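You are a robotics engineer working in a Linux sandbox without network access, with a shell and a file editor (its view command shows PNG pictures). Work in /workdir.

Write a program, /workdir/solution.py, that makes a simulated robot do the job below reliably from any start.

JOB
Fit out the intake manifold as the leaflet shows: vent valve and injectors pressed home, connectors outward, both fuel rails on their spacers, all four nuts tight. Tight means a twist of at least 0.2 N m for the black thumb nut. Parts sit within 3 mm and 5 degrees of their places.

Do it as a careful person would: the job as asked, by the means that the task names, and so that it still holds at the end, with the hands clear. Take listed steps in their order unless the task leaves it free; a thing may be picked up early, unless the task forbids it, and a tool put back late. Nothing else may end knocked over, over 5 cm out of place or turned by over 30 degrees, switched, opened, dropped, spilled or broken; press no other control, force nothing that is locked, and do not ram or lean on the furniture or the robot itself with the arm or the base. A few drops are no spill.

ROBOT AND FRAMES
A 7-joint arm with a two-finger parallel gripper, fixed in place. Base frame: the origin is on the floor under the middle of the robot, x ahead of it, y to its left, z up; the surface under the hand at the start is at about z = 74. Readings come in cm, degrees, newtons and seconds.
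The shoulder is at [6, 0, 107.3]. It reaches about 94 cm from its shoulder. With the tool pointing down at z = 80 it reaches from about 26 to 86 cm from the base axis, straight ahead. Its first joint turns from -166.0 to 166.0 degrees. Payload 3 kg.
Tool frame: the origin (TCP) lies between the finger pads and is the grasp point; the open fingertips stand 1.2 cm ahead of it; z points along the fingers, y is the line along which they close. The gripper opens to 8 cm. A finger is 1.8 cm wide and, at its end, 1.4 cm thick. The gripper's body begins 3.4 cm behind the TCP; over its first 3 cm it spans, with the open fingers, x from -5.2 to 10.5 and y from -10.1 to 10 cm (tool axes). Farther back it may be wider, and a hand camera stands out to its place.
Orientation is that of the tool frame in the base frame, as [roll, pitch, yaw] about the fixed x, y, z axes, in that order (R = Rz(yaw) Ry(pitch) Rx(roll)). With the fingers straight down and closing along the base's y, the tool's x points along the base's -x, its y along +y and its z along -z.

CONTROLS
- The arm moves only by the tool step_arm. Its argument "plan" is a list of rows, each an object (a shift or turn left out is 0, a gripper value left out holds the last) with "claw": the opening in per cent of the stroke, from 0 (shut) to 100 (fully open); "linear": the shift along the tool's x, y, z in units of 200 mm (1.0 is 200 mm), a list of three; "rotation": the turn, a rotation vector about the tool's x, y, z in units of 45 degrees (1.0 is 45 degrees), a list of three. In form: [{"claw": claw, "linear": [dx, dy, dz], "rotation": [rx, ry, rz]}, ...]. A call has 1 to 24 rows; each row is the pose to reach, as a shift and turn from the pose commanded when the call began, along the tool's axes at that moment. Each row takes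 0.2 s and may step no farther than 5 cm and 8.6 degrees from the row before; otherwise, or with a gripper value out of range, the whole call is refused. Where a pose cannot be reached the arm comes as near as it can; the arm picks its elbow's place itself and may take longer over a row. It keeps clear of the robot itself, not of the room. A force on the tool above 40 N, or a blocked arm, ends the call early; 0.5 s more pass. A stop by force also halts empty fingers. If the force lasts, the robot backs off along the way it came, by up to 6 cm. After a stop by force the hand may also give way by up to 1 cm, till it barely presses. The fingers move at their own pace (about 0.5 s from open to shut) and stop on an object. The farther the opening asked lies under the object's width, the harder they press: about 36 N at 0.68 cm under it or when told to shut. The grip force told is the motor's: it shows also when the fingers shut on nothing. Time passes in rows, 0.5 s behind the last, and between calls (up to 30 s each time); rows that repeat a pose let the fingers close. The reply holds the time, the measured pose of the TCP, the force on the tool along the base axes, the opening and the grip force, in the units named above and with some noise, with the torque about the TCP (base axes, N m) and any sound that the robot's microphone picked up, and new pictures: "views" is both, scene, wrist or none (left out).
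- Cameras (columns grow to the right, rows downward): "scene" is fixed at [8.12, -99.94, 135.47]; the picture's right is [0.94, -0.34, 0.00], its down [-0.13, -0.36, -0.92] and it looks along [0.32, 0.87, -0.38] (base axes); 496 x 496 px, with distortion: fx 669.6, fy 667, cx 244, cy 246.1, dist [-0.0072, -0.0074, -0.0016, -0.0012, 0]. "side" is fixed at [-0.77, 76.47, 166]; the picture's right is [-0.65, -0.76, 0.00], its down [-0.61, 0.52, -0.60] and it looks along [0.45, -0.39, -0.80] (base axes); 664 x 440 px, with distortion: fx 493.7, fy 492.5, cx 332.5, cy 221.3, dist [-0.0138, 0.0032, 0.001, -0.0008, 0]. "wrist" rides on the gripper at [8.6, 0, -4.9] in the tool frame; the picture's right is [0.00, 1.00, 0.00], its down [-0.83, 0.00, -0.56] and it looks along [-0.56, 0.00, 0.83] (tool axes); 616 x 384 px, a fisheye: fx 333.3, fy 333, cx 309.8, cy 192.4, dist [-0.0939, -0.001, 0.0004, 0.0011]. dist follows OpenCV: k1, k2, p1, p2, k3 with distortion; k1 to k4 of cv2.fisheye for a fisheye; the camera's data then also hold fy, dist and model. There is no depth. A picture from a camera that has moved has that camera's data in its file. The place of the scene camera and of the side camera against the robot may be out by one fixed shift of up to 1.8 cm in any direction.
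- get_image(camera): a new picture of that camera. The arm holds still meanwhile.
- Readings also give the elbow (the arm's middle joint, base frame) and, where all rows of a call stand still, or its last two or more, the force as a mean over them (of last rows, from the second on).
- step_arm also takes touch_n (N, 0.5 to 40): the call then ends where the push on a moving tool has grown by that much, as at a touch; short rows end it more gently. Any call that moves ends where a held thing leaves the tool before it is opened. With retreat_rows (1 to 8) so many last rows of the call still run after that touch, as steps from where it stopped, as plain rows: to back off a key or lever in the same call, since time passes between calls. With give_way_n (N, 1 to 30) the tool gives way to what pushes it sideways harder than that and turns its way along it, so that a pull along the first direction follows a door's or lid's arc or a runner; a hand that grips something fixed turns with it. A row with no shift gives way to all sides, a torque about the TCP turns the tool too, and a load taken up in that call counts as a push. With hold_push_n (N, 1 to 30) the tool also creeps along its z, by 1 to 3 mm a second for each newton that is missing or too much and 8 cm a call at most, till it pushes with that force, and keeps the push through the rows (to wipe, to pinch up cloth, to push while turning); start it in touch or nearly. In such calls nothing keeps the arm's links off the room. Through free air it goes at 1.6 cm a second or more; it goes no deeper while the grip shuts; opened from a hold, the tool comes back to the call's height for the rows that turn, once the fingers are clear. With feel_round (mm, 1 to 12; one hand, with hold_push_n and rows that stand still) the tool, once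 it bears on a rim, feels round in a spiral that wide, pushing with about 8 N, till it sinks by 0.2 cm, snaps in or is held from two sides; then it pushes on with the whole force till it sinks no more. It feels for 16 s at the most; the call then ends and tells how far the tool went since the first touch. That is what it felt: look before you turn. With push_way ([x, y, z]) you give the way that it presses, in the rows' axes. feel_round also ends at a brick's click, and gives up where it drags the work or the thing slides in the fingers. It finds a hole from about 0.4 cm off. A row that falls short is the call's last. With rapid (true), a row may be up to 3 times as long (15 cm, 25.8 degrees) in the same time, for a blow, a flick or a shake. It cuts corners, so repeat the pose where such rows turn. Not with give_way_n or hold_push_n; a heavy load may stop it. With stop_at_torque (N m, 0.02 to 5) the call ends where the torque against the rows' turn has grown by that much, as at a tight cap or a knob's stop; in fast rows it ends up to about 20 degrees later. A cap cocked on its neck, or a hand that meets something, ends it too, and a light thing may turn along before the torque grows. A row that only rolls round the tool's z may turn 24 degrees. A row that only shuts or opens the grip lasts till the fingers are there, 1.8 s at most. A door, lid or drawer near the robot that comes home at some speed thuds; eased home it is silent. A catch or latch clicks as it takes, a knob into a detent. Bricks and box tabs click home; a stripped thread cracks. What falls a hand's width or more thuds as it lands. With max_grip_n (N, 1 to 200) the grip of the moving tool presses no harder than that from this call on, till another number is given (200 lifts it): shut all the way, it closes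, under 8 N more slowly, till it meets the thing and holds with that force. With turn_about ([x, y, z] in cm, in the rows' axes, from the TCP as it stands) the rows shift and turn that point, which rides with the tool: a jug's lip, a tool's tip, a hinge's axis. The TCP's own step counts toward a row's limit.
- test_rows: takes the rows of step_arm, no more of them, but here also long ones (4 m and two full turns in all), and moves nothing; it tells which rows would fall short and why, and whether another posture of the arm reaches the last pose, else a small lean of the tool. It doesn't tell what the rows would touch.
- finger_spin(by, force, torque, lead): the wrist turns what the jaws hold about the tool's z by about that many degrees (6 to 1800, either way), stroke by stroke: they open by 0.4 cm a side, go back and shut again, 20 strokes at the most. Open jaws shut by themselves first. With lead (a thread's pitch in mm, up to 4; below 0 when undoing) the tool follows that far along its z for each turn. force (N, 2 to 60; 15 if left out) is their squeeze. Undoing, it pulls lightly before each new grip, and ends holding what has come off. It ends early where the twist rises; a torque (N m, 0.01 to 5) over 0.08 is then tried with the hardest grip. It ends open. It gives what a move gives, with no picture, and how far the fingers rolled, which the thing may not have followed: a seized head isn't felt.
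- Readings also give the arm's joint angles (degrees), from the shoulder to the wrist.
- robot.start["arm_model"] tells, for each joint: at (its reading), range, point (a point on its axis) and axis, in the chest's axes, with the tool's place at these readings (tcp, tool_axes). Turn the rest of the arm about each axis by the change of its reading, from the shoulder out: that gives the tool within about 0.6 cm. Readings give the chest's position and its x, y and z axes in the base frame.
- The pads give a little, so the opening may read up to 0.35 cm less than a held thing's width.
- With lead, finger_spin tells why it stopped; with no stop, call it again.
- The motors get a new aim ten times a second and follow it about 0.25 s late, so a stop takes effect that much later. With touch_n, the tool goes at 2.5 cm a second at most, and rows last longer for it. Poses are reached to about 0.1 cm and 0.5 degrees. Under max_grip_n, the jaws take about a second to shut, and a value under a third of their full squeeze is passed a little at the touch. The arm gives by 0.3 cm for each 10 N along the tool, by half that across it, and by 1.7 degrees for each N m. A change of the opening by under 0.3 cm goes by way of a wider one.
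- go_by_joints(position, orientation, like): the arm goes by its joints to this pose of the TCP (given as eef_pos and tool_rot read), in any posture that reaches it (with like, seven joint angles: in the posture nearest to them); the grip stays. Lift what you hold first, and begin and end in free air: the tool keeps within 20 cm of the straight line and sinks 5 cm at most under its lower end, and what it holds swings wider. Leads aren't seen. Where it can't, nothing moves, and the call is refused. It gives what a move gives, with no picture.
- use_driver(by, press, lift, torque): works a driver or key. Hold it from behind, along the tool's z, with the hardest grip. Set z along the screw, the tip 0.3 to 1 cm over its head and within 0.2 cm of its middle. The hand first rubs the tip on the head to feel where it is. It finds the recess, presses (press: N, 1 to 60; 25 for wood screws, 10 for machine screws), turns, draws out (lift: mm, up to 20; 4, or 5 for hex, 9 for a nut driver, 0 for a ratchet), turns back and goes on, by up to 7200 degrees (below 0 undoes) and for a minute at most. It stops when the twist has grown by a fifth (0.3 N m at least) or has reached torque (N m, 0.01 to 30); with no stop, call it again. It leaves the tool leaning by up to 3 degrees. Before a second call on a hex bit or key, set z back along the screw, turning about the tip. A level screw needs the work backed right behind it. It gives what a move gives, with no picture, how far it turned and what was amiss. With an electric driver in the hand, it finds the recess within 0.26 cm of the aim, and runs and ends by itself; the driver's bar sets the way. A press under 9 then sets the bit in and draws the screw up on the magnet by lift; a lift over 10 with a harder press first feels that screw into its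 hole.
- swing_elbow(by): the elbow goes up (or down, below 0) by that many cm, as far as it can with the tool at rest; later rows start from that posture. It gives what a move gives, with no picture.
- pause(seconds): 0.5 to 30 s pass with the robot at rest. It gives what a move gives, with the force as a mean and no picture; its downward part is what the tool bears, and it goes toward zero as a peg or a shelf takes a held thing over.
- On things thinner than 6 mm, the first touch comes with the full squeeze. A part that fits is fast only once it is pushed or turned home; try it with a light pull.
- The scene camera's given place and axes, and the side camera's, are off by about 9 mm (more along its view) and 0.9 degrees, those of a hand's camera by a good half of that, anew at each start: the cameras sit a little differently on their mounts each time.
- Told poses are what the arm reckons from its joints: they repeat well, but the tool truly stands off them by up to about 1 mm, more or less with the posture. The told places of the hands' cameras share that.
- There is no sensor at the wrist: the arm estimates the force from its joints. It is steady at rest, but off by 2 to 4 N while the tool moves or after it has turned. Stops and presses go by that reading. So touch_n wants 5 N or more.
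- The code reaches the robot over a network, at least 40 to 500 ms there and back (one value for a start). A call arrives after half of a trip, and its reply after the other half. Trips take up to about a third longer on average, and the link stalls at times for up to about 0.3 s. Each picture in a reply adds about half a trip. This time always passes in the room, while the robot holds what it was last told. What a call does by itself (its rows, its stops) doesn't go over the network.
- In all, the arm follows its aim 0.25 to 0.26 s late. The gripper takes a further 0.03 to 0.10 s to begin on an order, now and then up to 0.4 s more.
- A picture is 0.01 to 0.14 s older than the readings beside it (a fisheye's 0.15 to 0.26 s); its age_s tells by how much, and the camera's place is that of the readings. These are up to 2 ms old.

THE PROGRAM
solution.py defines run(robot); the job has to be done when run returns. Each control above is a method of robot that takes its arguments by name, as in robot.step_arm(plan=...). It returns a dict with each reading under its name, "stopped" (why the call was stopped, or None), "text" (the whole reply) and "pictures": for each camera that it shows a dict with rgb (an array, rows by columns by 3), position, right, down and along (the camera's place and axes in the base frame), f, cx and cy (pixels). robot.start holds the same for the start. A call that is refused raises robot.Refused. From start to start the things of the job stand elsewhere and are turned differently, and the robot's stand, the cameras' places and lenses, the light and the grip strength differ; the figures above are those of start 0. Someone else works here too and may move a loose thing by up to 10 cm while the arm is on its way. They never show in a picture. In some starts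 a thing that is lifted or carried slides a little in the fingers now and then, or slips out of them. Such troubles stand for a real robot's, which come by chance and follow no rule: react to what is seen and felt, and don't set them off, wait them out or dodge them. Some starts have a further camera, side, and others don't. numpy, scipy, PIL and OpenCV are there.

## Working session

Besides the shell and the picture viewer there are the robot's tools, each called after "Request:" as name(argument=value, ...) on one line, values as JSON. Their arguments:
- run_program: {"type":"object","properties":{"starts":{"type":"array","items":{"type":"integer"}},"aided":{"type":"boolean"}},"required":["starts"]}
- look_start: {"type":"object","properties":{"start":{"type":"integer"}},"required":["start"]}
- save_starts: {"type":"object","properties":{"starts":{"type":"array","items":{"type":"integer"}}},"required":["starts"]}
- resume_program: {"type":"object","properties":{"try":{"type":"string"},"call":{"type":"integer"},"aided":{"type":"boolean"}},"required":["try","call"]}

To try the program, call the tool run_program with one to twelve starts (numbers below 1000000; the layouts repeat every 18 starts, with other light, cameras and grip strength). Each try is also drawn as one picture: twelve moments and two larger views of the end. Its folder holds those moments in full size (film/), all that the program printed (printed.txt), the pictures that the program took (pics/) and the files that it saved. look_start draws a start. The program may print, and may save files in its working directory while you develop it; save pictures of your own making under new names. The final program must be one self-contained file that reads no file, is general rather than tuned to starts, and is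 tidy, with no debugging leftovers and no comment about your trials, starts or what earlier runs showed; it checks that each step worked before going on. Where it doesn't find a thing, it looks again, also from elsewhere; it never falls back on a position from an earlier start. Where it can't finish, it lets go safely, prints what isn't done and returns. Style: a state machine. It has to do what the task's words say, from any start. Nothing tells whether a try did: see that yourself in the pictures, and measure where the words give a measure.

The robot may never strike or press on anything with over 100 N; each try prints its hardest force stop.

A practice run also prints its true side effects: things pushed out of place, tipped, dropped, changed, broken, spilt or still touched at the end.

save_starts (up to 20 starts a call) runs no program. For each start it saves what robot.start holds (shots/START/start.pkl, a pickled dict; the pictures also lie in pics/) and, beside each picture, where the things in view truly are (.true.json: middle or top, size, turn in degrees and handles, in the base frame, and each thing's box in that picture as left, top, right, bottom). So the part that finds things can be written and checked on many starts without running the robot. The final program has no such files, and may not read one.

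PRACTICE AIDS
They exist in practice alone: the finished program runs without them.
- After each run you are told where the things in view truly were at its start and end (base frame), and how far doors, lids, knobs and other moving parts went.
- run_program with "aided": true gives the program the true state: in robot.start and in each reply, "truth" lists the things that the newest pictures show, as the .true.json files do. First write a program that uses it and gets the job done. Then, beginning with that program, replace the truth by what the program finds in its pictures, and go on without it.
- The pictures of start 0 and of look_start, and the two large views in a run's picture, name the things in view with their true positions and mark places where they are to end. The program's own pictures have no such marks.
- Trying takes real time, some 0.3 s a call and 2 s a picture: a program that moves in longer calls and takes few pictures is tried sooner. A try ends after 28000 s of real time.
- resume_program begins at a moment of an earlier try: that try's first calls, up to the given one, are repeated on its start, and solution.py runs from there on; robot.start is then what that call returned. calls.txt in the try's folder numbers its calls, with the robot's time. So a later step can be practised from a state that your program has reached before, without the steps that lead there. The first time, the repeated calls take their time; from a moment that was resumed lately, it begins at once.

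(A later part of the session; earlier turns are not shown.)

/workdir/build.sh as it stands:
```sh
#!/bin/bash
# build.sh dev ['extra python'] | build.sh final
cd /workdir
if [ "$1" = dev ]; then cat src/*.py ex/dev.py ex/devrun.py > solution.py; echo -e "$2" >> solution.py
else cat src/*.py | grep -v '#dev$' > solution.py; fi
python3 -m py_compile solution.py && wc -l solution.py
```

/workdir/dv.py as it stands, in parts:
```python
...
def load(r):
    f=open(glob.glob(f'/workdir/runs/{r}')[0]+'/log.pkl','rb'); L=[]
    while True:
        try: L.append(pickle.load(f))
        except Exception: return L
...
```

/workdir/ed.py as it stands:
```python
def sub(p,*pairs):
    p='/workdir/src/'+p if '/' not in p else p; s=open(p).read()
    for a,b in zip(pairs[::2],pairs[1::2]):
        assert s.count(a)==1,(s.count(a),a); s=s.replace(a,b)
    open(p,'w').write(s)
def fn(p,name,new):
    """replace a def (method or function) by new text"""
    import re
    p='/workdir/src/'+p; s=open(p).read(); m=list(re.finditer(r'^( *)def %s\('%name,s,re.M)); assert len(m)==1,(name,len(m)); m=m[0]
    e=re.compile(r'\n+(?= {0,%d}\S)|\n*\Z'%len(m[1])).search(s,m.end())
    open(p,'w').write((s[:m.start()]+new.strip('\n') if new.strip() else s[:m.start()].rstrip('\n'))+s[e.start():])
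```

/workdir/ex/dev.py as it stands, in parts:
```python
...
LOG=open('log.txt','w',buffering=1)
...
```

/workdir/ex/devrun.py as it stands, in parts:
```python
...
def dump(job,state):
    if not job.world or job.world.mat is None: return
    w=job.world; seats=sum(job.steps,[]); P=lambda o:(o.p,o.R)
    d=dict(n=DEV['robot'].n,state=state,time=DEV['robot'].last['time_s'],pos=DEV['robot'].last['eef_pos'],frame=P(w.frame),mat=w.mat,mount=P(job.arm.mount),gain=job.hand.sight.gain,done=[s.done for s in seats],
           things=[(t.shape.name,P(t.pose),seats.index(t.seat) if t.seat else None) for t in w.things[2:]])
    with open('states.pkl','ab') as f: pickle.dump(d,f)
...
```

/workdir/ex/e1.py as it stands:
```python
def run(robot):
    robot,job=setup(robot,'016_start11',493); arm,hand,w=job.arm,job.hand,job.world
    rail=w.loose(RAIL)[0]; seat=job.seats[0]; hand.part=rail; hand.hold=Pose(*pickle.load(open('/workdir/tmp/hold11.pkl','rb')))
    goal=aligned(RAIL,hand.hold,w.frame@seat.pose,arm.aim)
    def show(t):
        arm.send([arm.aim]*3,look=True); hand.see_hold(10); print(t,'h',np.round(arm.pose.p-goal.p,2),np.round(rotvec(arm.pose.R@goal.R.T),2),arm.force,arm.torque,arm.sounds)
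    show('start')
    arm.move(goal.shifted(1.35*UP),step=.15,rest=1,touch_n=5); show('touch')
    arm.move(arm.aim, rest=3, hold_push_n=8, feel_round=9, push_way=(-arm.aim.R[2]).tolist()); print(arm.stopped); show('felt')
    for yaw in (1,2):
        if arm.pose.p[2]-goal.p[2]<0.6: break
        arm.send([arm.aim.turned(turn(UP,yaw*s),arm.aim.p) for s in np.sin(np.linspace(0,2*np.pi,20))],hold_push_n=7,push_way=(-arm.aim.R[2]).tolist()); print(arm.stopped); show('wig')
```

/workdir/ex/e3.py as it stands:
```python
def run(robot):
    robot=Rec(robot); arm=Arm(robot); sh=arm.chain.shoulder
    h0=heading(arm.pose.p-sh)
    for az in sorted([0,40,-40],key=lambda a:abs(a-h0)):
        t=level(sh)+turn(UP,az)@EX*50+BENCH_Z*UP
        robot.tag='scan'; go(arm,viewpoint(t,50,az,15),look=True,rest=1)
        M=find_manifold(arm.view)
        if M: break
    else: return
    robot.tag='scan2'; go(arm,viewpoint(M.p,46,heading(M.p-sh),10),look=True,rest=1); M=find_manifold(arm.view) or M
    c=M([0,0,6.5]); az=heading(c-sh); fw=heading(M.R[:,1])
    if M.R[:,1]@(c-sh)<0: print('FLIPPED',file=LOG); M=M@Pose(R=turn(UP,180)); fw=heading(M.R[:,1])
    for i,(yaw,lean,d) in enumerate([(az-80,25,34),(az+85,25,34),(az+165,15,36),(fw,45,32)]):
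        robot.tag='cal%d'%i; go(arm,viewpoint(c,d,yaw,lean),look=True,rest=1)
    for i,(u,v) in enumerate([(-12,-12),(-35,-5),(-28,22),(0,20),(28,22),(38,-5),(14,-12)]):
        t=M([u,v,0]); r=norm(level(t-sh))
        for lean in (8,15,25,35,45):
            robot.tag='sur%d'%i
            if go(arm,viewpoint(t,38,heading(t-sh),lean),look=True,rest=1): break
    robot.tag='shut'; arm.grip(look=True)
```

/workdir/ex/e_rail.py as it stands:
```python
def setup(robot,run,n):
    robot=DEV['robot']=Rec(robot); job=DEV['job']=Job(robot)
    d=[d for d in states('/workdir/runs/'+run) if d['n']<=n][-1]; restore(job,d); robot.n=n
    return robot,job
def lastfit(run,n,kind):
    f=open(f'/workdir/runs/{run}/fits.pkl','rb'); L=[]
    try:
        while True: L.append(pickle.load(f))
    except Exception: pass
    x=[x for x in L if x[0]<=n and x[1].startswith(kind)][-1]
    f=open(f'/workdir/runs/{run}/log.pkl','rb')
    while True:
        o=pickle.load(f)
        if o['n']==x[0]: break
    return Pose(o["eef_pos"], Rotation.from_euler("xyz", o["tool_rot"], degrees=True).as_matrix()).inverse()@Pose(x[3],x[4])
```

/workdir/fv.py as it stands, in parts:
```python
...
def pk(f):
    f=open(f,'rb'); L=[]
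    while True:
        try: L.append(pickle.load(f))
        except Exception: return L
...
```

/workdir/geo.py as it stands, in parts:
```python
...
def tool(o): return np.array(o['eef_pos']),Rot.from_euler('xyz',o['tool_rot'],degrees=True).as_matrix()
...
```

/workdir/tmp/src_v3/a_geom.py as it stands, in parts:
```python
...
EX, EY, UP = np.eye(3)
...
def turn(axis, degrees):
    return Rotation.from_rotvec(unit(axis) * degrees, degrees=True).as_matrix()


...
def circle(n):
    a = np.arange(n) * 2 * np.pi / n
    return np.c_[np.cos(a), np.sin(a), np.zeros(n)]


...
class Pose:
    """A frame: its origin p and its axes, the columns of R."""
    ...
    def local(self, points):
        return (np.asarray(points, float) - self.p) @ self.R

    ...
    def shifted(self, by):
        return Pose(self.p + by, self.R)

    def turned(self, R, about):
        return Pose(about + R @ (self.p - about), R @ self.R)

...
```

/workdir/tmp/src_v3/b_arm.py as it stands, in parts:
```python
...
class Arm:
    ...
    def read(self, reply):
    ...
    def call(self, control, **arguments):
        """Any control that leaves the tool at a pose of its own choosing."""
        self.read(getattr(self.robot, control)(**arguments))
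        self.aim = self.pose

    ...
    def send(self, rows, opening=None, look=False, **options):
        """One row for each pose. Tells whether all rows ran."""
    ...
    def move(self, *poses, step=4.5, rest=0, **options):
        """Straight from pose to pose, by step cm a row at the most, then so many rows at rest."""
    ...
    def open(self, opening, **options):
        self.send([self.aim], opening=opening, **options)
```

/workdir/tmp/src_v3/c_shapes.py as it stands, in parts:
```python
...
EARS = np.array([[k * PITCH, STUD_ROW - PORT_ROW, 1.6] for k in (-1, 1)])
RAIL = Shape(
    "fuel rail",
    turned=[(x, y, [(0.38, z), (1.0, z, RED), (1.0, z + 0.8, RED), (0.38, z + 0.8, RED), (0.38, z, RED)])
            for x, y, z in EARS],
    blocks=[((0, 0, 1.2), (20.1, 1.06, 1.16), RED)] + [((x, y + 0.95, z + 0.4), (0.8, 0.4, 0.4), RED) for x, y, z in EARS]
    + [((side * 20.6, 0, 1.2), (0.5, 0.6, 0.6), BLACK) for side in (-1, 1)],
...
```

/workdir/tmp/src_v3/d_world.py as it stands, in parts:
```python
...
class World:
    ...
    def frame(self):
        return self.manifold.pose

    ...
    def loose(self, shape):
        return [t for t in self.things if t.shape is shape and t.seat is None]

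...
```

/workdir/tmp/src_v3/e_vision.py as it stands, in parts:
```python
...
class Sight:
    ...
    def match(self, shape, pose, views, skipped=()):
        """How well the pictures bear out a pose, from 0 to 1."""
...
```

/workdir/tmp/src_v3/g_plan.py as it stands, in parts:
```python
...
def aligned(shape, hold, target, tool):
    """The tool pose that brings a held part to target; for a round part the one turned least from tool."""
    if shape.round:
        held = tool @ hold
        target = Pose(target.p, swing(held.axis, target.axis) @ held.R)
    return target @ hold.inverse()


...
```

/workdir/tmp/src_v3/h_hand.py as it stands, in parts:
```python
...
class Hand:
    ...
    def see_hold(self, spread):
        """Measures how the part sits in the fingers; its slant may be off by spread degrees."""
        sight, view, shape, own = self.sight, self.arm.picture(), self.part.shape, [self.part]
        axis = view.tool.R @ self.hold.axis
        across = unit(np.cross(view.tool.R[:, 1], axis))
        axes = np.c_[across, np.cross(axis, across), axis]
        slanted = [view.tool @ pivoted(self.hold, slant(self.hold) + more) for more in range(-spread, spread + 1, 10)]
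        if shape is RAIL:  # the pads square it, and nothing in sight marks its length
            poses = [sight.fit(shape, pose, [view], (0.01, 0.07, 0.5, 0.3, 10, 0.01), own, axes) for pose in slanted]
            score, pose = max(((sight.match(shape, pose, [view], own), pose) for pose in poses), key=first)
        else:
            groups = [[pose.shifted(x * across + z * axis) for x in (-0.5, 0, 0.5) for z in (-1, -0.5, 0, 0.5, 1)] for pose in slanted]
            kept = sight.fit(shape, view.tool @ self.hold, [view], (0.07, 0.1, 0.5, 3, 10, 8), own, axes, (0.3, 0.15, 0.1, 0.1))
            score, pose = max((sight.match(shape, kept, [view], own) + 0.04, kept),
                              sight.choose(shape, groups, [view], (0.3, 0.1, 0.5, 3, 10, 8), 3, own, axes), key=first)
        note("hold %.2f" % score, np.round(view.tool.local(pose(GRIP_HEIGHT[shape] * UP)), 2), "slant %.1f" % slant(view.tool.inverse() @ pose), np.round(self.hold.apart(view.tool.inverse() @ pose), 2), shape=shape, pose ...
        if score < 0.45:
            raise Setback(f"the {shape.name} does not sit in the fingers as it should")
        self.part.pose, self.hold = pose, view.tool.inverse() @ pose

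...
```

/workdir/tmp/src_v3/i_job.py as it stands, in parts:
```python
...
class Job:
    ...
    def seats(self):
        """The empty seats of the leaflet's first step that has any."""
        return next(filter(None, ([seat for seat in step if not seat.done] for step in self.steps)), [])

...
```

Request:
resume_program(try="016_start11", call=493, aided=true)

```text
start 11: the program ran to its end; ended at 1358 s after 5 calls; force stops 0; side effects: im rail is still touched; picture: runs/017_start11/film.png
truly, at the start (base frame, cm): rail spacer middle [39.6, -36.1, 75.5], turned -109.0 degrees; rail spacer middle [36.7, -13.1, 75.5], turned 47.0 degrees; rail spacer middle [19.3, -25.8, 75.5], turned 23.0 degrees; rail spacer middle [29.8, -38.0, 76.3], turned -115.0 degrees; fuel rail middle [86.5, -16.2, 75.2], turned 48.0 degrees; fuel rail middle [48.1, -51.8, 75.2], turned -134.0 degrees; fuel injector middle [84.3, 16.0, 74.9], turned -77.0 degrees; fuel injector middle [61.9, 15.8, 74.9], turned 13.0 degrees; fuel injector middle [88.5, 6.9, 74.9], turned -67.0 degrees; fuel injector middle [65.5, -0.3, 77.3], turned -69.0 degrees; fuel injector middle [59.6, 8.3, 75.5], turned 162.0 degrees; fuel injector middle [49.6, -1.0, 74.9], turned 175.0 degrees; fuel injector middle [81.2, -8.2, 74.9], turned -52.0 degrees; fuel injector middle [76.6, 21.5, 74.9], turned 39.0 degrees; black thumb nut middle [29.8, -58.2, 74.8], turned 67.0 degrees; black thumb nut middle [10.1, -44.0, 74.8], turned -132.0 degrees
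truly, at the end (base frame, cm): rail spacer middle [39.5, -21.5, 84.5], turned -92.0 degrees; rail spacer middle [50.7, -32.5, 84.5], turned -78.0 degrees; rail spacer middle [66.5, -16.7, 84.5], turned 62.0 degrees; rail spacer middle [55.4, -5.6, 84.5], turned -69.0 degrees; fuel rail middle [46.6, -12.6, 85.6], turned -135.0 degrees; fuel rail middle [59.4, -25.5, 85.6], turned 45.0 degrees; fuel injector middle [56.9, -30.8, 82.3], turned 46.0 degrees; fuel injector middle [48.9, -38.8, 82.3], turned 42.0 degrees; fuel injector middle [49.2, -7.3, 82.3], turned -137.0 degrees; fuel injector middle [64.8, -22.9, 82.3], turned 44.0 degrees; fuel injector middle [41.3, -15.3, 82.3], turned -134.0 degrees; fuel injector middle [57.1, 0.6, 82.3], turned -137.0 degrees; fuel injector middle [72.7, -15.0, 82.3], turned 45.0 degrees; fuel injector middle [33.4, -23.1, 82.3], turned -137.0 degrees; black thumb nut middle [29.8, -58.2, 74.8], turned 67.0 degrees; black thumb nut middle [10.1, -44.0, 74.8], turned -132.0 degrees
start h [0.05 0.15 2.49] [-0.1   0.18 -0.38] [-2.74 -1.23 -2.16] [ 0.62  0.   -0.03] []
touch h [0.05 0.14 2.11] [-0.1  -0.1  -0.21] [ 0.33 -1.19 -3.68] [ 0.1  -0.23  0.13] []
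stopped in row 4: it sank and bears again, or is held from two sides; the commanded pose is now the measured one
felt h [ 0.21  0.22 -0.09] [-0.1  -0.24 -0.03] [ 0.23 -1.61 -3.96] [ 0.13 -0.26  0.19] []
```

```bash
cd /workdir; python3 - <<'E'
s=open('/workdir/ex/e1.py').read()
s=s.replace("    show('start')\n","    goal=goal.turned(turn(UP,YAW),goal.p); arm.move(goal.shifted(2.9*UP),rest=2)\n").replace("; show('touch')","")
open('/workdir/ex/e1.py','w').write(s)
E
./build.sh dev "$(cat ex/e_rail.py ex/e1.py)\nYAW=-0.7"
```

```text
2185 solution.py
```

Request:
resume_program(try="016_start11", call=493, aided=true)

```text
start 11: the program ran to its end; ended at 1357 s after 4 calls; force stops 0; side effects: im rail is still touched; picture: runs/018_start11/film.png
truly, at the start (base frame, cm): rail spacer middle [39.6, -36.1, 75.5], turned -109.0 degrees; rail spacer middle [36.7, -13.1, 75.5], turned 47.0 degrees; rail spacer middle [19.3, -25.8, 75.5], turned 23.0 degrees; rail spacer middle [29.8, -38.0, 76.3], turned -115.0 degrees; fuel rail middle [86.5, -16.2, 75.2], turned 48.0 degrees; fuel rail middle [48.1, -51.8, 75.2], turned -134.0 degrees; fuel injector middle [84.3, 16.0, 74.9], turned -77.0 degrees; fuel injector middle [61.9, 15.8, 74.9], turned 13.0 degrees; fuel injector middle [88.5, 6.9, 74.9], turned -67.0 degrees; fuel injector middle [65.5, -0.3, 77.3], turned -69.0 degrees; fuel injector middle [59.6, 8.3, 75.5], turned 162.0 degrees; fuel injector middle [49.6, -1.0, 74.9], turned 175.0 degrees; fuel injector middle [81.2, -8.2, 74.9], turned -52.0 degrees; fuel injector middle [76.6, 21.5, 74.9], turned 39.0 degrees; black thumb nut middle [29.8, -58.2, 74.8], turned 67.0 degrees; black thumb nut middle [10.1, -44.0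, 74.8], turned -132.0 degrees
truly, at the end (base frame, cm): rail spacer middle [39.5, -21.5, 84.5], turned -92.0 degrees; rail spacer middle [50.7, -32.5, 84.5], turned -78.0 degrees; rail spacer middle [66.5, -16.7, 84.5], turned 62.0 degrees; rail spacer middle [55.4, -5.6, 84.5], turned -69.0 degrees; fuel rail middle [46.7, -12.7, 85.6], turned -135.0 degrees; fuel rail middle [59.4, -25.5, 85.6], turned 45.0 degrees; fuel injector middle [56.9, -30.8, 82.3], turned 46.0 degrees; fuel injector middle [48.9, -38.8, 82.3], turned 42.0 degrees; fuel injector middle [49.2, -7.3, 82.3], turned -137.0 degrees; fuel injector middle [64.8, -22.9, 82.3], turned 44.0 degrees; fuel injector middle [41.3, -15.3, 82.3], turned -134.0 degrees; fuel injector middle [57.1, 0.6, 82.3], turned -137.0 degrees; fuel injector middle [72.7, -15.0, 82.3], turned 45.0 degrees; fuel injector middle [33.4, -23.1, 82.3], turned -137.0 degrees; black thumb nut middle [29.8, -58.2, 74.8], turned 67.0 degrees; black thumb nut middle [10.1, -44.0, 74.8], turned -132.0 degrees
stopped in row 4: it sank and bears again, or is held from two sides; the commanded pose is now the measured one
felt h [ 0.27  0.17 -0.07] [ 1.31 -0.54  0.7 ] [-0.14 -0.34 -3.55] [-0.03 -0.25  0.05] []
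```

```bash
cd /workdir; ./build.sh dev "$(cat ex/e_rail.py ex/e1.py)\nYAW=-1.4"; python3 - <<'E'
import pickle
f=open('/workdir/runs/016_start11/log.pkl','rb')
while True:
    o=pickle.load(f)
    if 493<=o['n']<=497: print(o['n'],o['time_s'],o['eef_pos'],o['tool_rot'],o['wrist_force'],o['torque'],o['stopped'],[ (k,v) for k,v in o.items() if 'touch' in k or 'sank' in k])
    if o['n']==499: print([t for t in o['truth'] if 'rail' in t['name'] and 'fuel' in t['name']]); break
E
```

```text
2185 solution.py
493 1346.8 [47.09, -10.41, 89.53] [-180.0, -8.8, 44.6] [-2.7, -1.2, -2.4] [0.62, -0.07, -0.08] None []
494 1348.8 [47.17, -10.4, 89.12] [179.9, -9.1, 45.1] [-0.7, -1.4, -5.1] [0.23, -0.21, 0.18] stopped in row 6: the force on the tool changed by as much as was asked; the commanded pose now lies on the row's line, as far along as the tool got []
495 1355.6 [47.2, -10.49, 88.43] [179.5, -8.8, 45.1] [-1.9, -2.1, -3.0] [-0.09, -0.03, 0.16] stopped in row 4: it sank and bears again, or is held from two sides; the commanded pose is now the measured one [('the tool went since the first touch', [0.02, -0.01, -0.04])]
496 1356.9 [47.2, -10.5, 88.44] [179.5, -8.8, 45.0] [1.3, -0.8, -4.9] [0.4, -0.11, 0.11] stopped in row 2: the force on the tool changed by as much as was asked; the commanded pose now lies on the row's line, as far along as the tool got []
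497 1359.1 [47.2, -10.48, 91.77] [179.4, -8.8, 45.0] [-0.4, -2.3, -5.5] [0.28, -0.04, 0.13] None []
[{'name': 'fuel rail', 'centre': [46.5, -12.7, 88.1], 'size': [42.2, 4.5, 2.4], 'yaw': -135.0, 'tilt': 8, 'foot_top_z': [84.0, 92.2]}, {'name': 'fuel rail', 'centre': [59.4, -25.5, 85.6], 'size': [42.2, 4.5, 2.4], 'yaw': 45.0, 'tilt': 0, 'foot_top_z': [84.4, 86.8]}]
```

Request:
resume_program(try="016_start11", call=493, aided=true)

```text
start 11: the program ran to its end; ended at 1356 s after 4 calls; force stops 0; side effects: im rail is still touched; picture: runs/019_start11/film.png
truly, at the start (base frame, cm): rail spacer middle [39.6, -36.1, 75.5], turned -109.0 degrees; rail spacer middle [36.7, -13.1, 75.5], turned 47.0 degrees; rail spacer middle [19.3, -25.8, 75.5], turned 23.0 degrees; rail spacer middle [29.8, -38.0, 76.3], turned -115.0 degrees; fuel rail middle [86.5, -16.2, 75.2], turned 48.0 degrees; fuel rail middle [48.1, -51.8, 75.2], turned -134.0 degrees; fuel injector middle [84.3, 16.0, 74.9], turned -77.0 degrees; fuel injector middle [61.9, 15.8, 74.9], turned 13.0 degrees; fuel injector middle [88.5, 6.9, 74.9], turned -67.0 degrees; fuel injector middle [65.5, -0.3, 77.3], turned -69.0 degrees; fuel injector middle [59.6, 8.3, 75.5], turned 162.0 degrees; fuel injector middle [49.6, -1.0, 74.9], turned 175.0 degrees; fuel injector middle [81.2, -8.2, 74.9], turned -52.0 degrees; fuel injector middle [76.6, 21.5, 74.9], turned 39.0 degrees; black thumb nut middle [29.8, -58.2, 74.8], turned 67.0 degrees; black thumb nut middle [10.1, -44.0, 74.8], turned -132.0 degrees
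truly, at the end (base frame, cm): rail spacer middle [39.5, -21.5, 84.5], turned -92.0 degrees; rail spacer middle [50.7, -32.5, 84.5], turned -78.0 degrees; rail spacer middle [66.5, -16.7, 84.5], turned 62.0 degrees; rail spacer middle [55.4, -5.6, 84.5], turned -69.0 degrees; fuel rail middle [46.6, -12.7, 85.6], turned -135.0 degrees; fuel rail middle [59.4, -25.5, 85.6], turned 45.0 degrees; fuel injector middle [56.9, -30.8, 82.3], turned 46.0 degrees; fuel injector middle [48.9, -38.8, 82.3], turned 42.0 degrees; fuel injector middle [49.2, -7.3, 82.3], turned -137.0 degrees; fuel injector middle [64.8, -22.9, 82.3], turned 44.0 degrees; fuel injector middle [41.3, -15.3, 82.3], turned -134.0 degrees; fuel injector middle [57.1, 0.6, 82.3], turned -137.0 degrees; fuel injector middle [72.7, -15.0, 82.3], turned 45.0 degrees; fuel injector middle [33.4, -23.1, 82.3], turned -137.0 degrees; black thumb nut middle [29.8, -58.2, 74.8], turned 67.0 degrees; black thumb nut middle [10.1, -44.0, 74.8], turned -132.0 degrees
stopped in row 4: it sank and bears again, or is held from two sides; the commanded pose is now the measured one
felt h [ 0.22  0.16 -0.07] [-0.87  0.55  1.47] [-0.13 -0.59 -4.04] [-0.01 -0.19 -0.01] []
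```

```bash
cd /workdir; python3 - <<'E'
import pickle
f=open('/workdir/runs/016_start11/log.pkl','rb'); A=[]
while True:
    o=pickle.load(f)
    if 494<=o['n']<=495: A.append(o['args'])
    if o['n']==496: break
pickle.dump(A,open('/workdir/tmp/args11.pkl','wb'))
s=open('/workdir/ex/e1.py').read()
a=s.index("    goal=goal.turned"); b=s.index("    for yaw in")
s=s[:a]+"    for a in pickle.load(open('/workdir/tmp/args11.pkl','rb')): arm.call('step_arm',**a)\n    show('felt')\n"+s[b:]
open('/workdir/ex/e2.py','w').write(s)
E
./build.sh dev "$(cat ex/e_rail.py ex/e2.py)"
```

```text
2183 solution.py
```

Request:
resume_program(try="016_start11", call=493, aided=true)

```text
start 11: the program ran to its end; ended at 1369 s after 7 calls; force stops 0; side effects: im rail is still touched; picture: runs/020_start11/film.png
truly, at the start (base frame, cm): rail spacer middle [39.6, -36.1, 75.5], turned -109.0 degrees; rail spacer middle [36.7, -13.1, 75.5], turned 47.0 degrees; rail spacer middle [19.3, -25.8, 75.5], turned 23.0 degrees; rail spacer middle [29.8, -38.0, 76.3], turned -115.0 degrees; fuel rail middle [86.5, -16.2, 75.2], turned 48.0 degrees; fuel rail middle [48.1, -51.8, 75.2], turned -134.0 degrees; fuel injector middle [84.3, 16.0, 74.9], turned -77.0 degrees; fuel injector middle [61.9, 15.8, 74.9], turned 13.0 degrees; fuel injector middle [88.5, 6.9, 74.9], turned -67.0 degrees; fuel injector middle [65.5, -0.3, 77.3], turned -69.0 degrees; fuel injector middle [59.6, 8.3, 75.5], turned 162.0 degrees; fuel injector middle [49.6, -1.0, 74.9], turned 175.0 degrees; fuel injector middle [81.2, -8.2, 74.9], turned -52.0 degrees; fuel injector middle [76.6, 21.5, 74.9], turned 39.0 degrees; black thumb nut middle [29.8, -58.2, 74.8], turned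 67.0 degrees; black thumb nut middle [10.1, -44.0, 74.8], turned -132.0 degrees
truly, at the end (base frame, cm): rail spacer middle [39.5, -21.5, 84.5], turned -92.0 degrees; rail spacer middle [50.7, -32.5, 84.5], turned -78.0 degrees; rail spacer middle [66.5, -16.7, 84.5], turned 62.0 degrees; rail spacer middle [55.4, -5.6, 84.5], turned -69.0 degrees; fuel rail middle [46.6, -12.7, 86.9], turned -135.0 degrees; fuel rail middle [59.4, -25.5, 85.6], turned 45.0 degrees; fuel injector middle [56.9, -30.8, 82.3], turned 46.0 degrees; fuel injector middle [48.9, -38.8, 82.3], turned 42.0 degrees; fuel injector middle [49.2, -7.3, 82.3], turned -137.0 degrees; fuel injector middle [64.8, -22.9, 82.3], turned 44.0 degrees; fuel injector middle [41.3, -15.3, 82.3], turned -134.0 degrees; fuel injector middle [57.1, 0.6, 82.3], turned -137.0 degrees; fuel injector middle [72.7, -15.0, 82.3], turned 45.0 degrees; fuel injector middle [33.4, -23.1, 82.3], turned -137.0 degrees; black thumb nut middle [29.8, -58.2, 74.8], turned 67.0 degrees; black thumb nut middle [10.1, -44.0, 74.8], turned -132.0 degrees
felt h [0.13 0.1  1.37] [-0.31  0.11  0.09] [-1.54 -1.66 -4.23] [ 0.02  0.03 -0.01] []
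None
wig h [0.14 0.1  1.34] [-0.45 -0.03  0.06] [-3.09 -0.79  4.35] [ 0.18  0.04 -0.06] []
None
wig h [0.15 0.11 1.33] [-0.31  0.11 -0.01] [-3.42 -0.79  4.63] [ 0.   -0.11  0.02] []
```

```bash
cd /workdir; grep hold runs/020_start11/log.txt | grep -v push | cut -c1-170; python3 - <<'E'
from fv import *
L=pk('runs/020_start11/log.pkl')
for o in L[1:]:
    if o.get('truth') and o.get('pictures'): print(o['n'],[(t['name'][5:8],t['centre'],t['yaw'],t['tilt'],t['foot_top_z']) for t in o['truth'] if 'fuel' in t['name'] and t['centre'][1]-t['centre'][0]>-70])
E
```

```text
hold 0.67 [-1.8   0.1   0.74] slant -4.2 [0.31 4.78] at [-0.3 -9.  12.9] t4 TRUE [-0.39 -0.11  0.11] t4 y-135.0/45
hold 0.67 [-1.8   0.1   0.73] slant -4.4 [0.01 0.22] at [-0.4 -9.  12.9] t4 TRUE [-0.4  -0.13  0.09] t4 y-135.0/45
hold 0.67 [-1.62  0.09  0.73] slant -4.2 [0.19 0.23] at [-0.5 -9.  12.9] t4 TRUE [-0.59 -0.11  0.07] t4 y-135.0/45
496 [('rai', [46.6, -12.7, 86.9], -135.0, 4, [84.1, 89.7]), ('inj', [49.2, -7.3, 82.3], -137.0, 0, [79.0, 85.6]), ('inj', [41.3, -15.3, 82.3], -134.0, 0, [79.0, 85.6]), ('inj', [57.1, 0.6, 82.3], -137.0, 0, [79.0, 85.6]), ('inj', [33.4, -23.1, 82.3], -137.0, 0, [79.0, 85.6])]
498 [('rai', [46.6, -12.7, 86.9], -135.0, 4, [84.1, 89.7]), ('inj', [49.2, -7.3, 82.3], -137.0, 0, [79.0, 85.6]), ('inj', [41.3, -15.3, 82.3], -134.0, 0, [79.0, 85.6]), ('inj', [57.1, 0.6, 82.3], -137.0, 0, [79.0, 85.6]), ('inj', [33.4, -23.1, 82.3], -137.0, 0, [79.0, 85.6])]
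500 [('rai', [46.6, -12.7, 86.9], -135.0, 4, [84.1, 89.7]), ('inj', [49.2, -7.3, 82.3], -137.0, 0, [79.0, 85.6]), ('inj', [41.3, -15.3, 82.3], -134.0, 0, [79.0, 85.6]), ('inj', [57.1, 0.6, 82.3], -137.0, 0, [79.0, 85.6]), ('inj', [33.4, -23.1, 82.3], -137.0, 0, [79.0, 85.6])]
```

View /workdir/runs/020_start11/film.png

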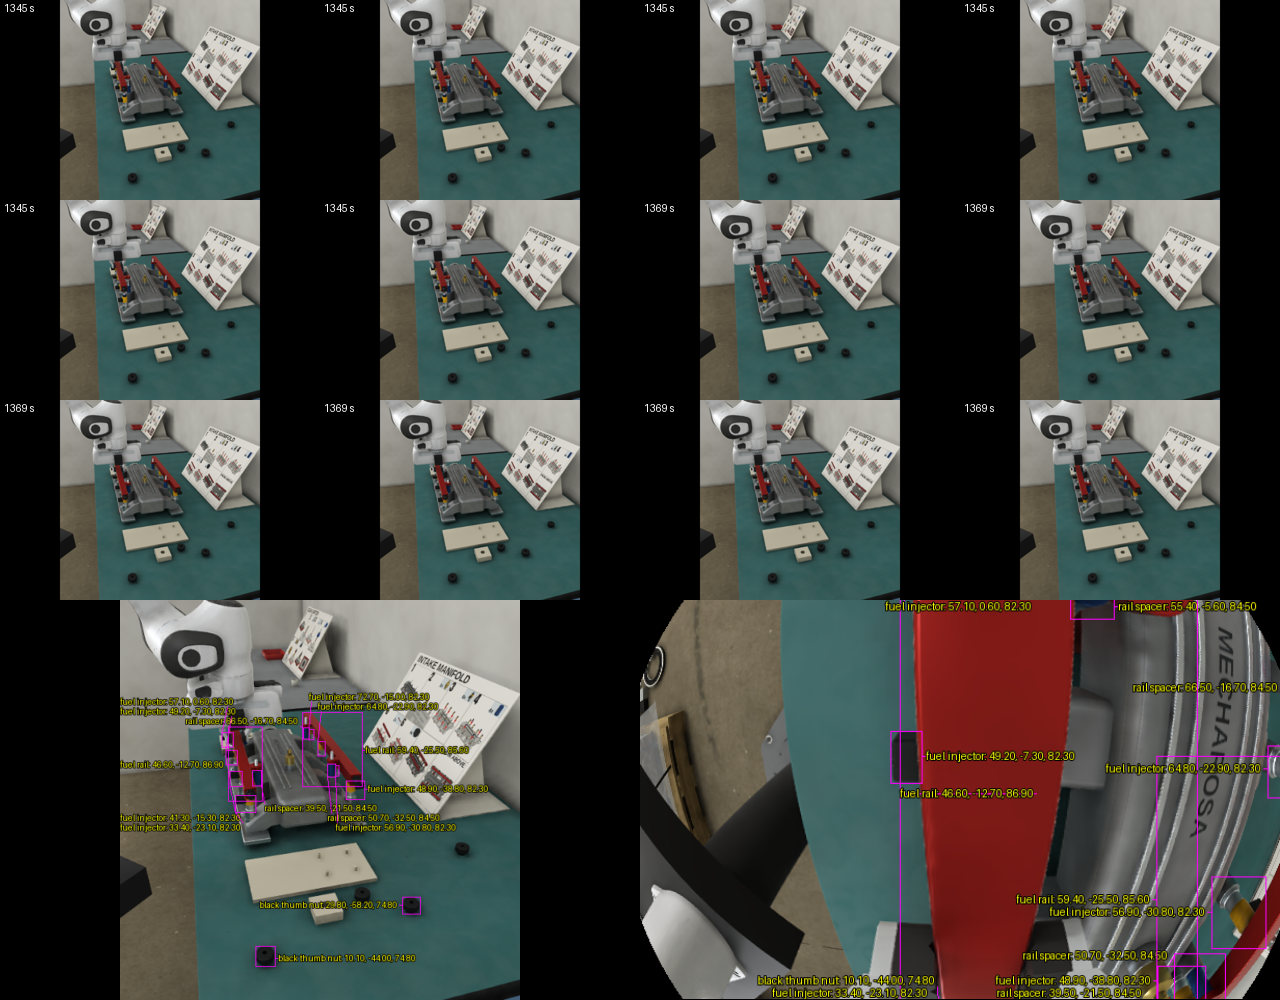

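```bash
cd /workdir; python3 - <<'E'
s=open('/workdir/ex/e2.py').read()
b=s.index("    for yaw in")
s=s[:b]+'''    for r in (0.2,0.35):
        if arm.pose.p[2]-goal.p[2]<0.6: break
        R=w.frame.R
        arm.send([arm.aim.shifted(r*c) for c in circle(10)]*2+[arm.aim]*2,hold_push_n=7,push_way=(-arm.aim.R[2]).tolist()); print(arm.stopped); show('wig')
'''
open('/workdir/ex/e3.py','w').write(s)
E
./build.sh dev "$(cat ex/e_rail.py ex/e3.py)"
```

```text
2184 solution.py
```

Request:
resume_program(try="016_start11", call=493, aided=true)

```text
start 11: the program ran to its end; ended at 1369 s after 7 calls; force stops 0; side effects: im rail is still touched; picture: runs/021_start11/film.png
truly, at the start (base frame, cm): rail spacer middle [39.6, -36.1, 75.5], turned -109.0 degrees; rail spacer middle [36.7, -13.1, 75.5], turned 47.0 degrees; rail spacer middle [19.3, -25.8, 75.5], turned 23.0 degrees; rail spacer middle [29.8, -38.0, 76.3], turned -115.0 degrees; fuel rail middle [86.5, -16.2, 75.2], turned 48.0 degrees; fuel rail middle [48.1, -51.8, 75.2], turned -134.0 degrees; fuel injector middle [84.3, 16.0, 74.9], turned -77.0 degrees; fuel injector middle [61.9, 15.8, 74.9], turned 13.0 degrees; fuel injector middle [88.5, 6.9, 74.9], turned -67.0 degrees; fuel injector middle [65.5, -0.3, 77.3], turned -69.0 degrees; fuel injector middle [59.6, 8.3, 75.5], turned 162.0 degrees; fuel injector middle [49.6, -1.0, 74.9], turned 175.0 degrees; fuel injector middle [81.2, -8.2, 74.9], turned -52.0 degrees; fuel injector middle [76.6, 21.5, 74.9], turned 39.0 degrees; black thumb nut middle [29.8, -58.2, 74.8], turned 67.0 degrees; black thumb nut middle [10.1, -44.0, 74.8], turned -132.0 degrees
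truly, at the end (base frame, cm): rail spacer middle [39.5, -21.5, 84.5], turned -92.0 degrees; rail spacer middle [50.7, -32.5, 84.5], turned -78.0 degrees; rail spacer middle [66.5, -16.7, 84.5], turned 62.0 degrees; rail spacer middle [55.4, -5.6, 84.5], turned -69.0 degrees; fuel rail middle [46.6, -12.7, 86.9], turned -135.0 degrees; fuel rail middle [59.4, -25.5, 85.6], turned 45.0 degrees; fuel injector middle [56.9, -30.8, 82.3], turned 46.0 degrees; fuel injector middle [48.9, -38.8, 82.3], turned 42.0 degrees; fuel injector middle [49.2, -7.3, 82.3], turned -137.0 degrees; fuel injector middle [64.8, -22.9, 82.3], turned 44.0 degrees; fuel injector middle [41.3, -15.3, 82.3], turned -134.0 degrees; fuel injector middle [57.1, 0.6, 82.3], turned -137.0 degrees; fuel injector middle [72.7, -15.0, 82.3], turned 45.0 degrees; fuel injector middle [33.4, -23.1, 82.3], turned -137.0 degrees; black thumb nut middle [29.8, -58.2, 74.8], turned 67.0 degrees; black thumb nut middle [10.1, -44.0, 74.8], turned -132.0 degrees
felt h [0.13 0.1  1.37] [-0.31  0.11  0.09] [-1.54 -1.66 -4.23] [ 0.35 -0.29  0.08] []
None
wig h [0.14 0.1  1.34] [-0.45 -0.03  0.06] [-3.95 -0.93  2.6 ] [ 0.38 -0.27  0.07] []
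None
wig h [0.14 0.1  1.32] [-0.38  0.04  0.07] [-4.46 -1.22  0.83] [ 0.29 -0.35  0.08] []
```

```bash
cd /workdir; python3 - <<'E'
from ed import *
sub('h_hand.py','''            score, pose = max(((sight.match(shape, pose, [view], own), pose) for pose in poses), key=first)
        else:''','''            score, pose = max(((sight.match(shape, pose, [view], own), pose) for pose in poses), key=first)
            pose = pose @ Pose(EX * (pose.local(view.tool(0.6 * UP)) - self.hold.local(0.6 * UP)))
        else:''')
E
cat > ex/e4.py <<'E'
def run(robot):
    robot,job=setup(robot,'016_start11',493); arm,hand,w=job.arm,job.hand,job.world
    rail=w.loose(RAIL)[0]; seat=job.seats[0]; hand.part=rail; hand.hold=Pose(*pickle.load(open('/workdir/tmp/hold11.pkl','rb')))
    true=(w.frame@seat.pose).shifted([.22,.19,0]); rng=np.random.default_rng(1)
    for k in range(18):
        e=rng.normal(size=3)*[.16,.16,.5]
        goal=aligned(RAIL,hand.hold,true@Pose([e[0],e[1],0],turn(UP,e[2])),arm.aim)
        arm.move(goal.shifted(3.3*UP),step=.5,rest=3,look=True); hand.see_hold(10)
        goal=aligned(RAIL,hand.hold,true@Pose([e[0],e[1],0],turn(UP,e[2])),arm.aim)
        arm.move(goal.shifted(2.8*UP),step=.3,rest=2); sag=(arm.aim.p-arm.pose.p)[2]; f0=arm.force
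        t=np.arange(21); rows=[goal.turned(turn(UP,.7*np.sin(a*0.63)),goal.p).shifted([.2*np.cos(a*.9),.2*np.sin(a*.9),z+sag]) for a,z in zip(t,np.linspace(2.25,1.8,21))]
        arm.send(rows+[goal.shifted((1.8+sag)*UP)]*3,look=True); hand.see_hold(10)
        ears=true.local(rail.pose(EARS))[:,2]-1.6
        print(e.round(2),'err',np.hypot(e[0],e[1]+np.array([-1,1])*e[2]*.195).round(2),'ears',ears.round(2),'F',(arm.force-f0).round(0),(arm.stopped or '')[:50],*[s for s,_ in arm.sounds],file=LOG)
        arm.move(arm.pose.shifted(1.5*UP),step=.3)
E
./build.sh dev "$(cat ex/e_rail.py ex/e4.py)"
```

```text
2188 solution.py
```

Request:
resume_program(try="016_start11", call=493, aided=true)

```text
start 11: the program ran to its end; ended at 1548 s after 72 calls; force stops 0; side effects: im rail is still touched; picture: runs/022_start11/film.png
truly, at the start (base frame, cm): rail spacer middle [39.6, -36.1, 75.5], turned -109.0 degrees; rail spacer middle [36.7, -13.1, 75.5], turned 47.0 degrees; rail spacer middle [19.3, -25.8, 75.5], turned 23.0 degrees; rail spacer middle [29.8, -38.0, 76.3], turned -115.0 degrees; fuel rail middle [86.5, -16.2, 75.2], turned 48.0 degrees; fuel rail middle [48.1, -51.8, 75.2], turned -134.0 degrees; fuel injector middle [84.3, 16.0, 74.9], turned -77.0 degrees; fuel injector middle [61.9, 15.8, 74.9], turned 13.0 degrees; fuel injector middle [88.5, 6.9, 74.9], turned -67.0 degrees; fuel injector middle [65.5, -0.3, 77.3], turned -69.0 degrees; fuel injector middle [59.6, 8.3, 75.5], turned 162.0 degrees; fuel injector middle [49.6, -1.0, 74.9], turned 175.0 degrees; fuel injector middle [81.2, -8.2, 74.9], turned -52.0 degrees; fuel injector middle [76.6, 21.5, 74.9], turned 39.0 degrees; black thumb nut middle [29.8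, -58.2, 74.8], turned 67.0 degrees; black thumb nut middle [10.1, -44.0, 74.8], turned -132.0 degrees
truly, at the end (base frame, cm): rail spacer middle [39.5, -21.5, 84.5], turned -92.0 degrees; rail spacer middle [50.7, -32.5, 84.5], turned -78.0 degrees; rail spacer middle [66.5, -16.7, 84.5], turned 62.0 degrees; rail spacer middle [55.4, -5.6, 84.5], turned -69.0 degrees; fuel rail middle [46.5, -12.7, 89.3], turned -135.0 degrees; fuel rail middle [59.4, -25.5, 85.6], turned 45.0 degrees; fuel injector middle [56.9, -30.8, 82.3], turned 46.0 degrees; fuel injector middle [48.9, -38.8, 82.3], turned 42.0 degrees; fuel injector middle [49.2, -7.3, 82.3], turned -137.0 degrees; fuel injector middle [64.8, -22.9, 82.3], turned 44.0 degrees; fuel injector middle [41.3, -15.3, 82.3], turned -134.0 degrees; fuel injector middle [57.1, 0.6, 82.3], turned -137.0 degrees; fuel injector middle [72.7, -15.0, 82.3], turned 45.0 degrees; fuel injector middle [33.4, -23.1, 82.3], turned -137.0 degrees; black thumb nut middle [29.8, -58.2, 74.8], turned 67.0 degrees; black thumb nut middle [10.1, -44.0, 74.8], turned -132.0 degrees
```

```bash
cd /workdir; grep -B1 " err " runs/022_start11/log.txt | grep -v "^--" | sed 's/^hold.*TRUE/T/; s/y-135.*//' | paste - - | sed 's/  */ /g; s/0\././g'
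```

```text
T [-.29 -.09 .12] t1 	[.06 .13 .17] err [.11 .17] ears [1.42 1.99] F [ . -2. -.] 
T [-.31 -.11 .11] t1 	[-.21 .14 .22] err [.23 .28] ears [1.72 1.88] F [4. . 2.] 
T [-.26 -.07 .06] t1 	[-.09 .09 .18] err [.1 .15] ears [1.5 1.97] F [ 4. -. -2.] 
T [-.26 -.13 .12] t1 	[.05 . .27] err [.07 .07] ears [1.7 1.87] F [-2. -2. -1.] 
T [-.28 -.07 -.01] t1 	[-.12 -.03 -.24] err [.12 .14] ears [1.64 2.07] F [2. 2. 1.] 
T [-.27 -.07 .15] t1 	[ .1 .01 -.15] err [.1 .1] ears [1.74 1.89] F [ 1. -. -2.] 
T [-.28 -.06 .09] t1 	[-.13 -.04 . ] err [.13 .13] ears [1.62 1.89] F [2. . 1.] 
T [-.24 -.11 .13] t3 y-134.0/46	[-.04 .21 .5 ] err [.12 .31] ears [1.24 2.33] F [ 2. -2. 2.] 
T [-.34 -.11 -. ] t2 	[-.43 -.3 -.09] err [.52 .54] ears [2.14 2.36] F [-. -2. 13.] 
T [-.32 -.13 .06] t1 	[-.07 .03 .11] err [.07 .09] ears [1.48 1.93] F [. 1. .] 
T [-.33 -.1 -.01] t1 	[ .34 -.18 -.19] err [.37 .4 ] ears [1.87 2.19] F [-11. -1. 8.] 
T [-.28 -.05 .04] t1 	[.33 .1 .33] err [.33 .37] ears [1.57 1.98] F [-1. -8. 1.] 
T [-.35 -.12 -.01] t2 	[-.08 -.26 .08] err [.29 .26] ears [1.24 2.15] F [-3. 2. .] 
T [-.3 -.13 -.05] t1 	[ .02 -.2 -.34] err [.13 .26] ears [1.51 2.01] F [-2. 2. 1.] 
T [-.33 -.09 -.03] t1 	[-.01 -.15 -.05] err [.14 .16] ears [1.58 1.94] F [-1. -1. -2.] 
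T [-.32 -.11 .01] t1 	[ .02 .01 -.25] err [.06 .05] ears [1.67 1.93] F [ . -. 1.] 
T [-.32 -.14 . ] t1 	[.09 .14 .16] err [.15 .2 ] ears [1.6 1.99] F [ 3. -4. -.] 
T [-.37 -.16 .01] t1 	[-.13 .12 -.25] err [.21 .15] ears [1.79 1.99] F [3. 2. 2.] 
```

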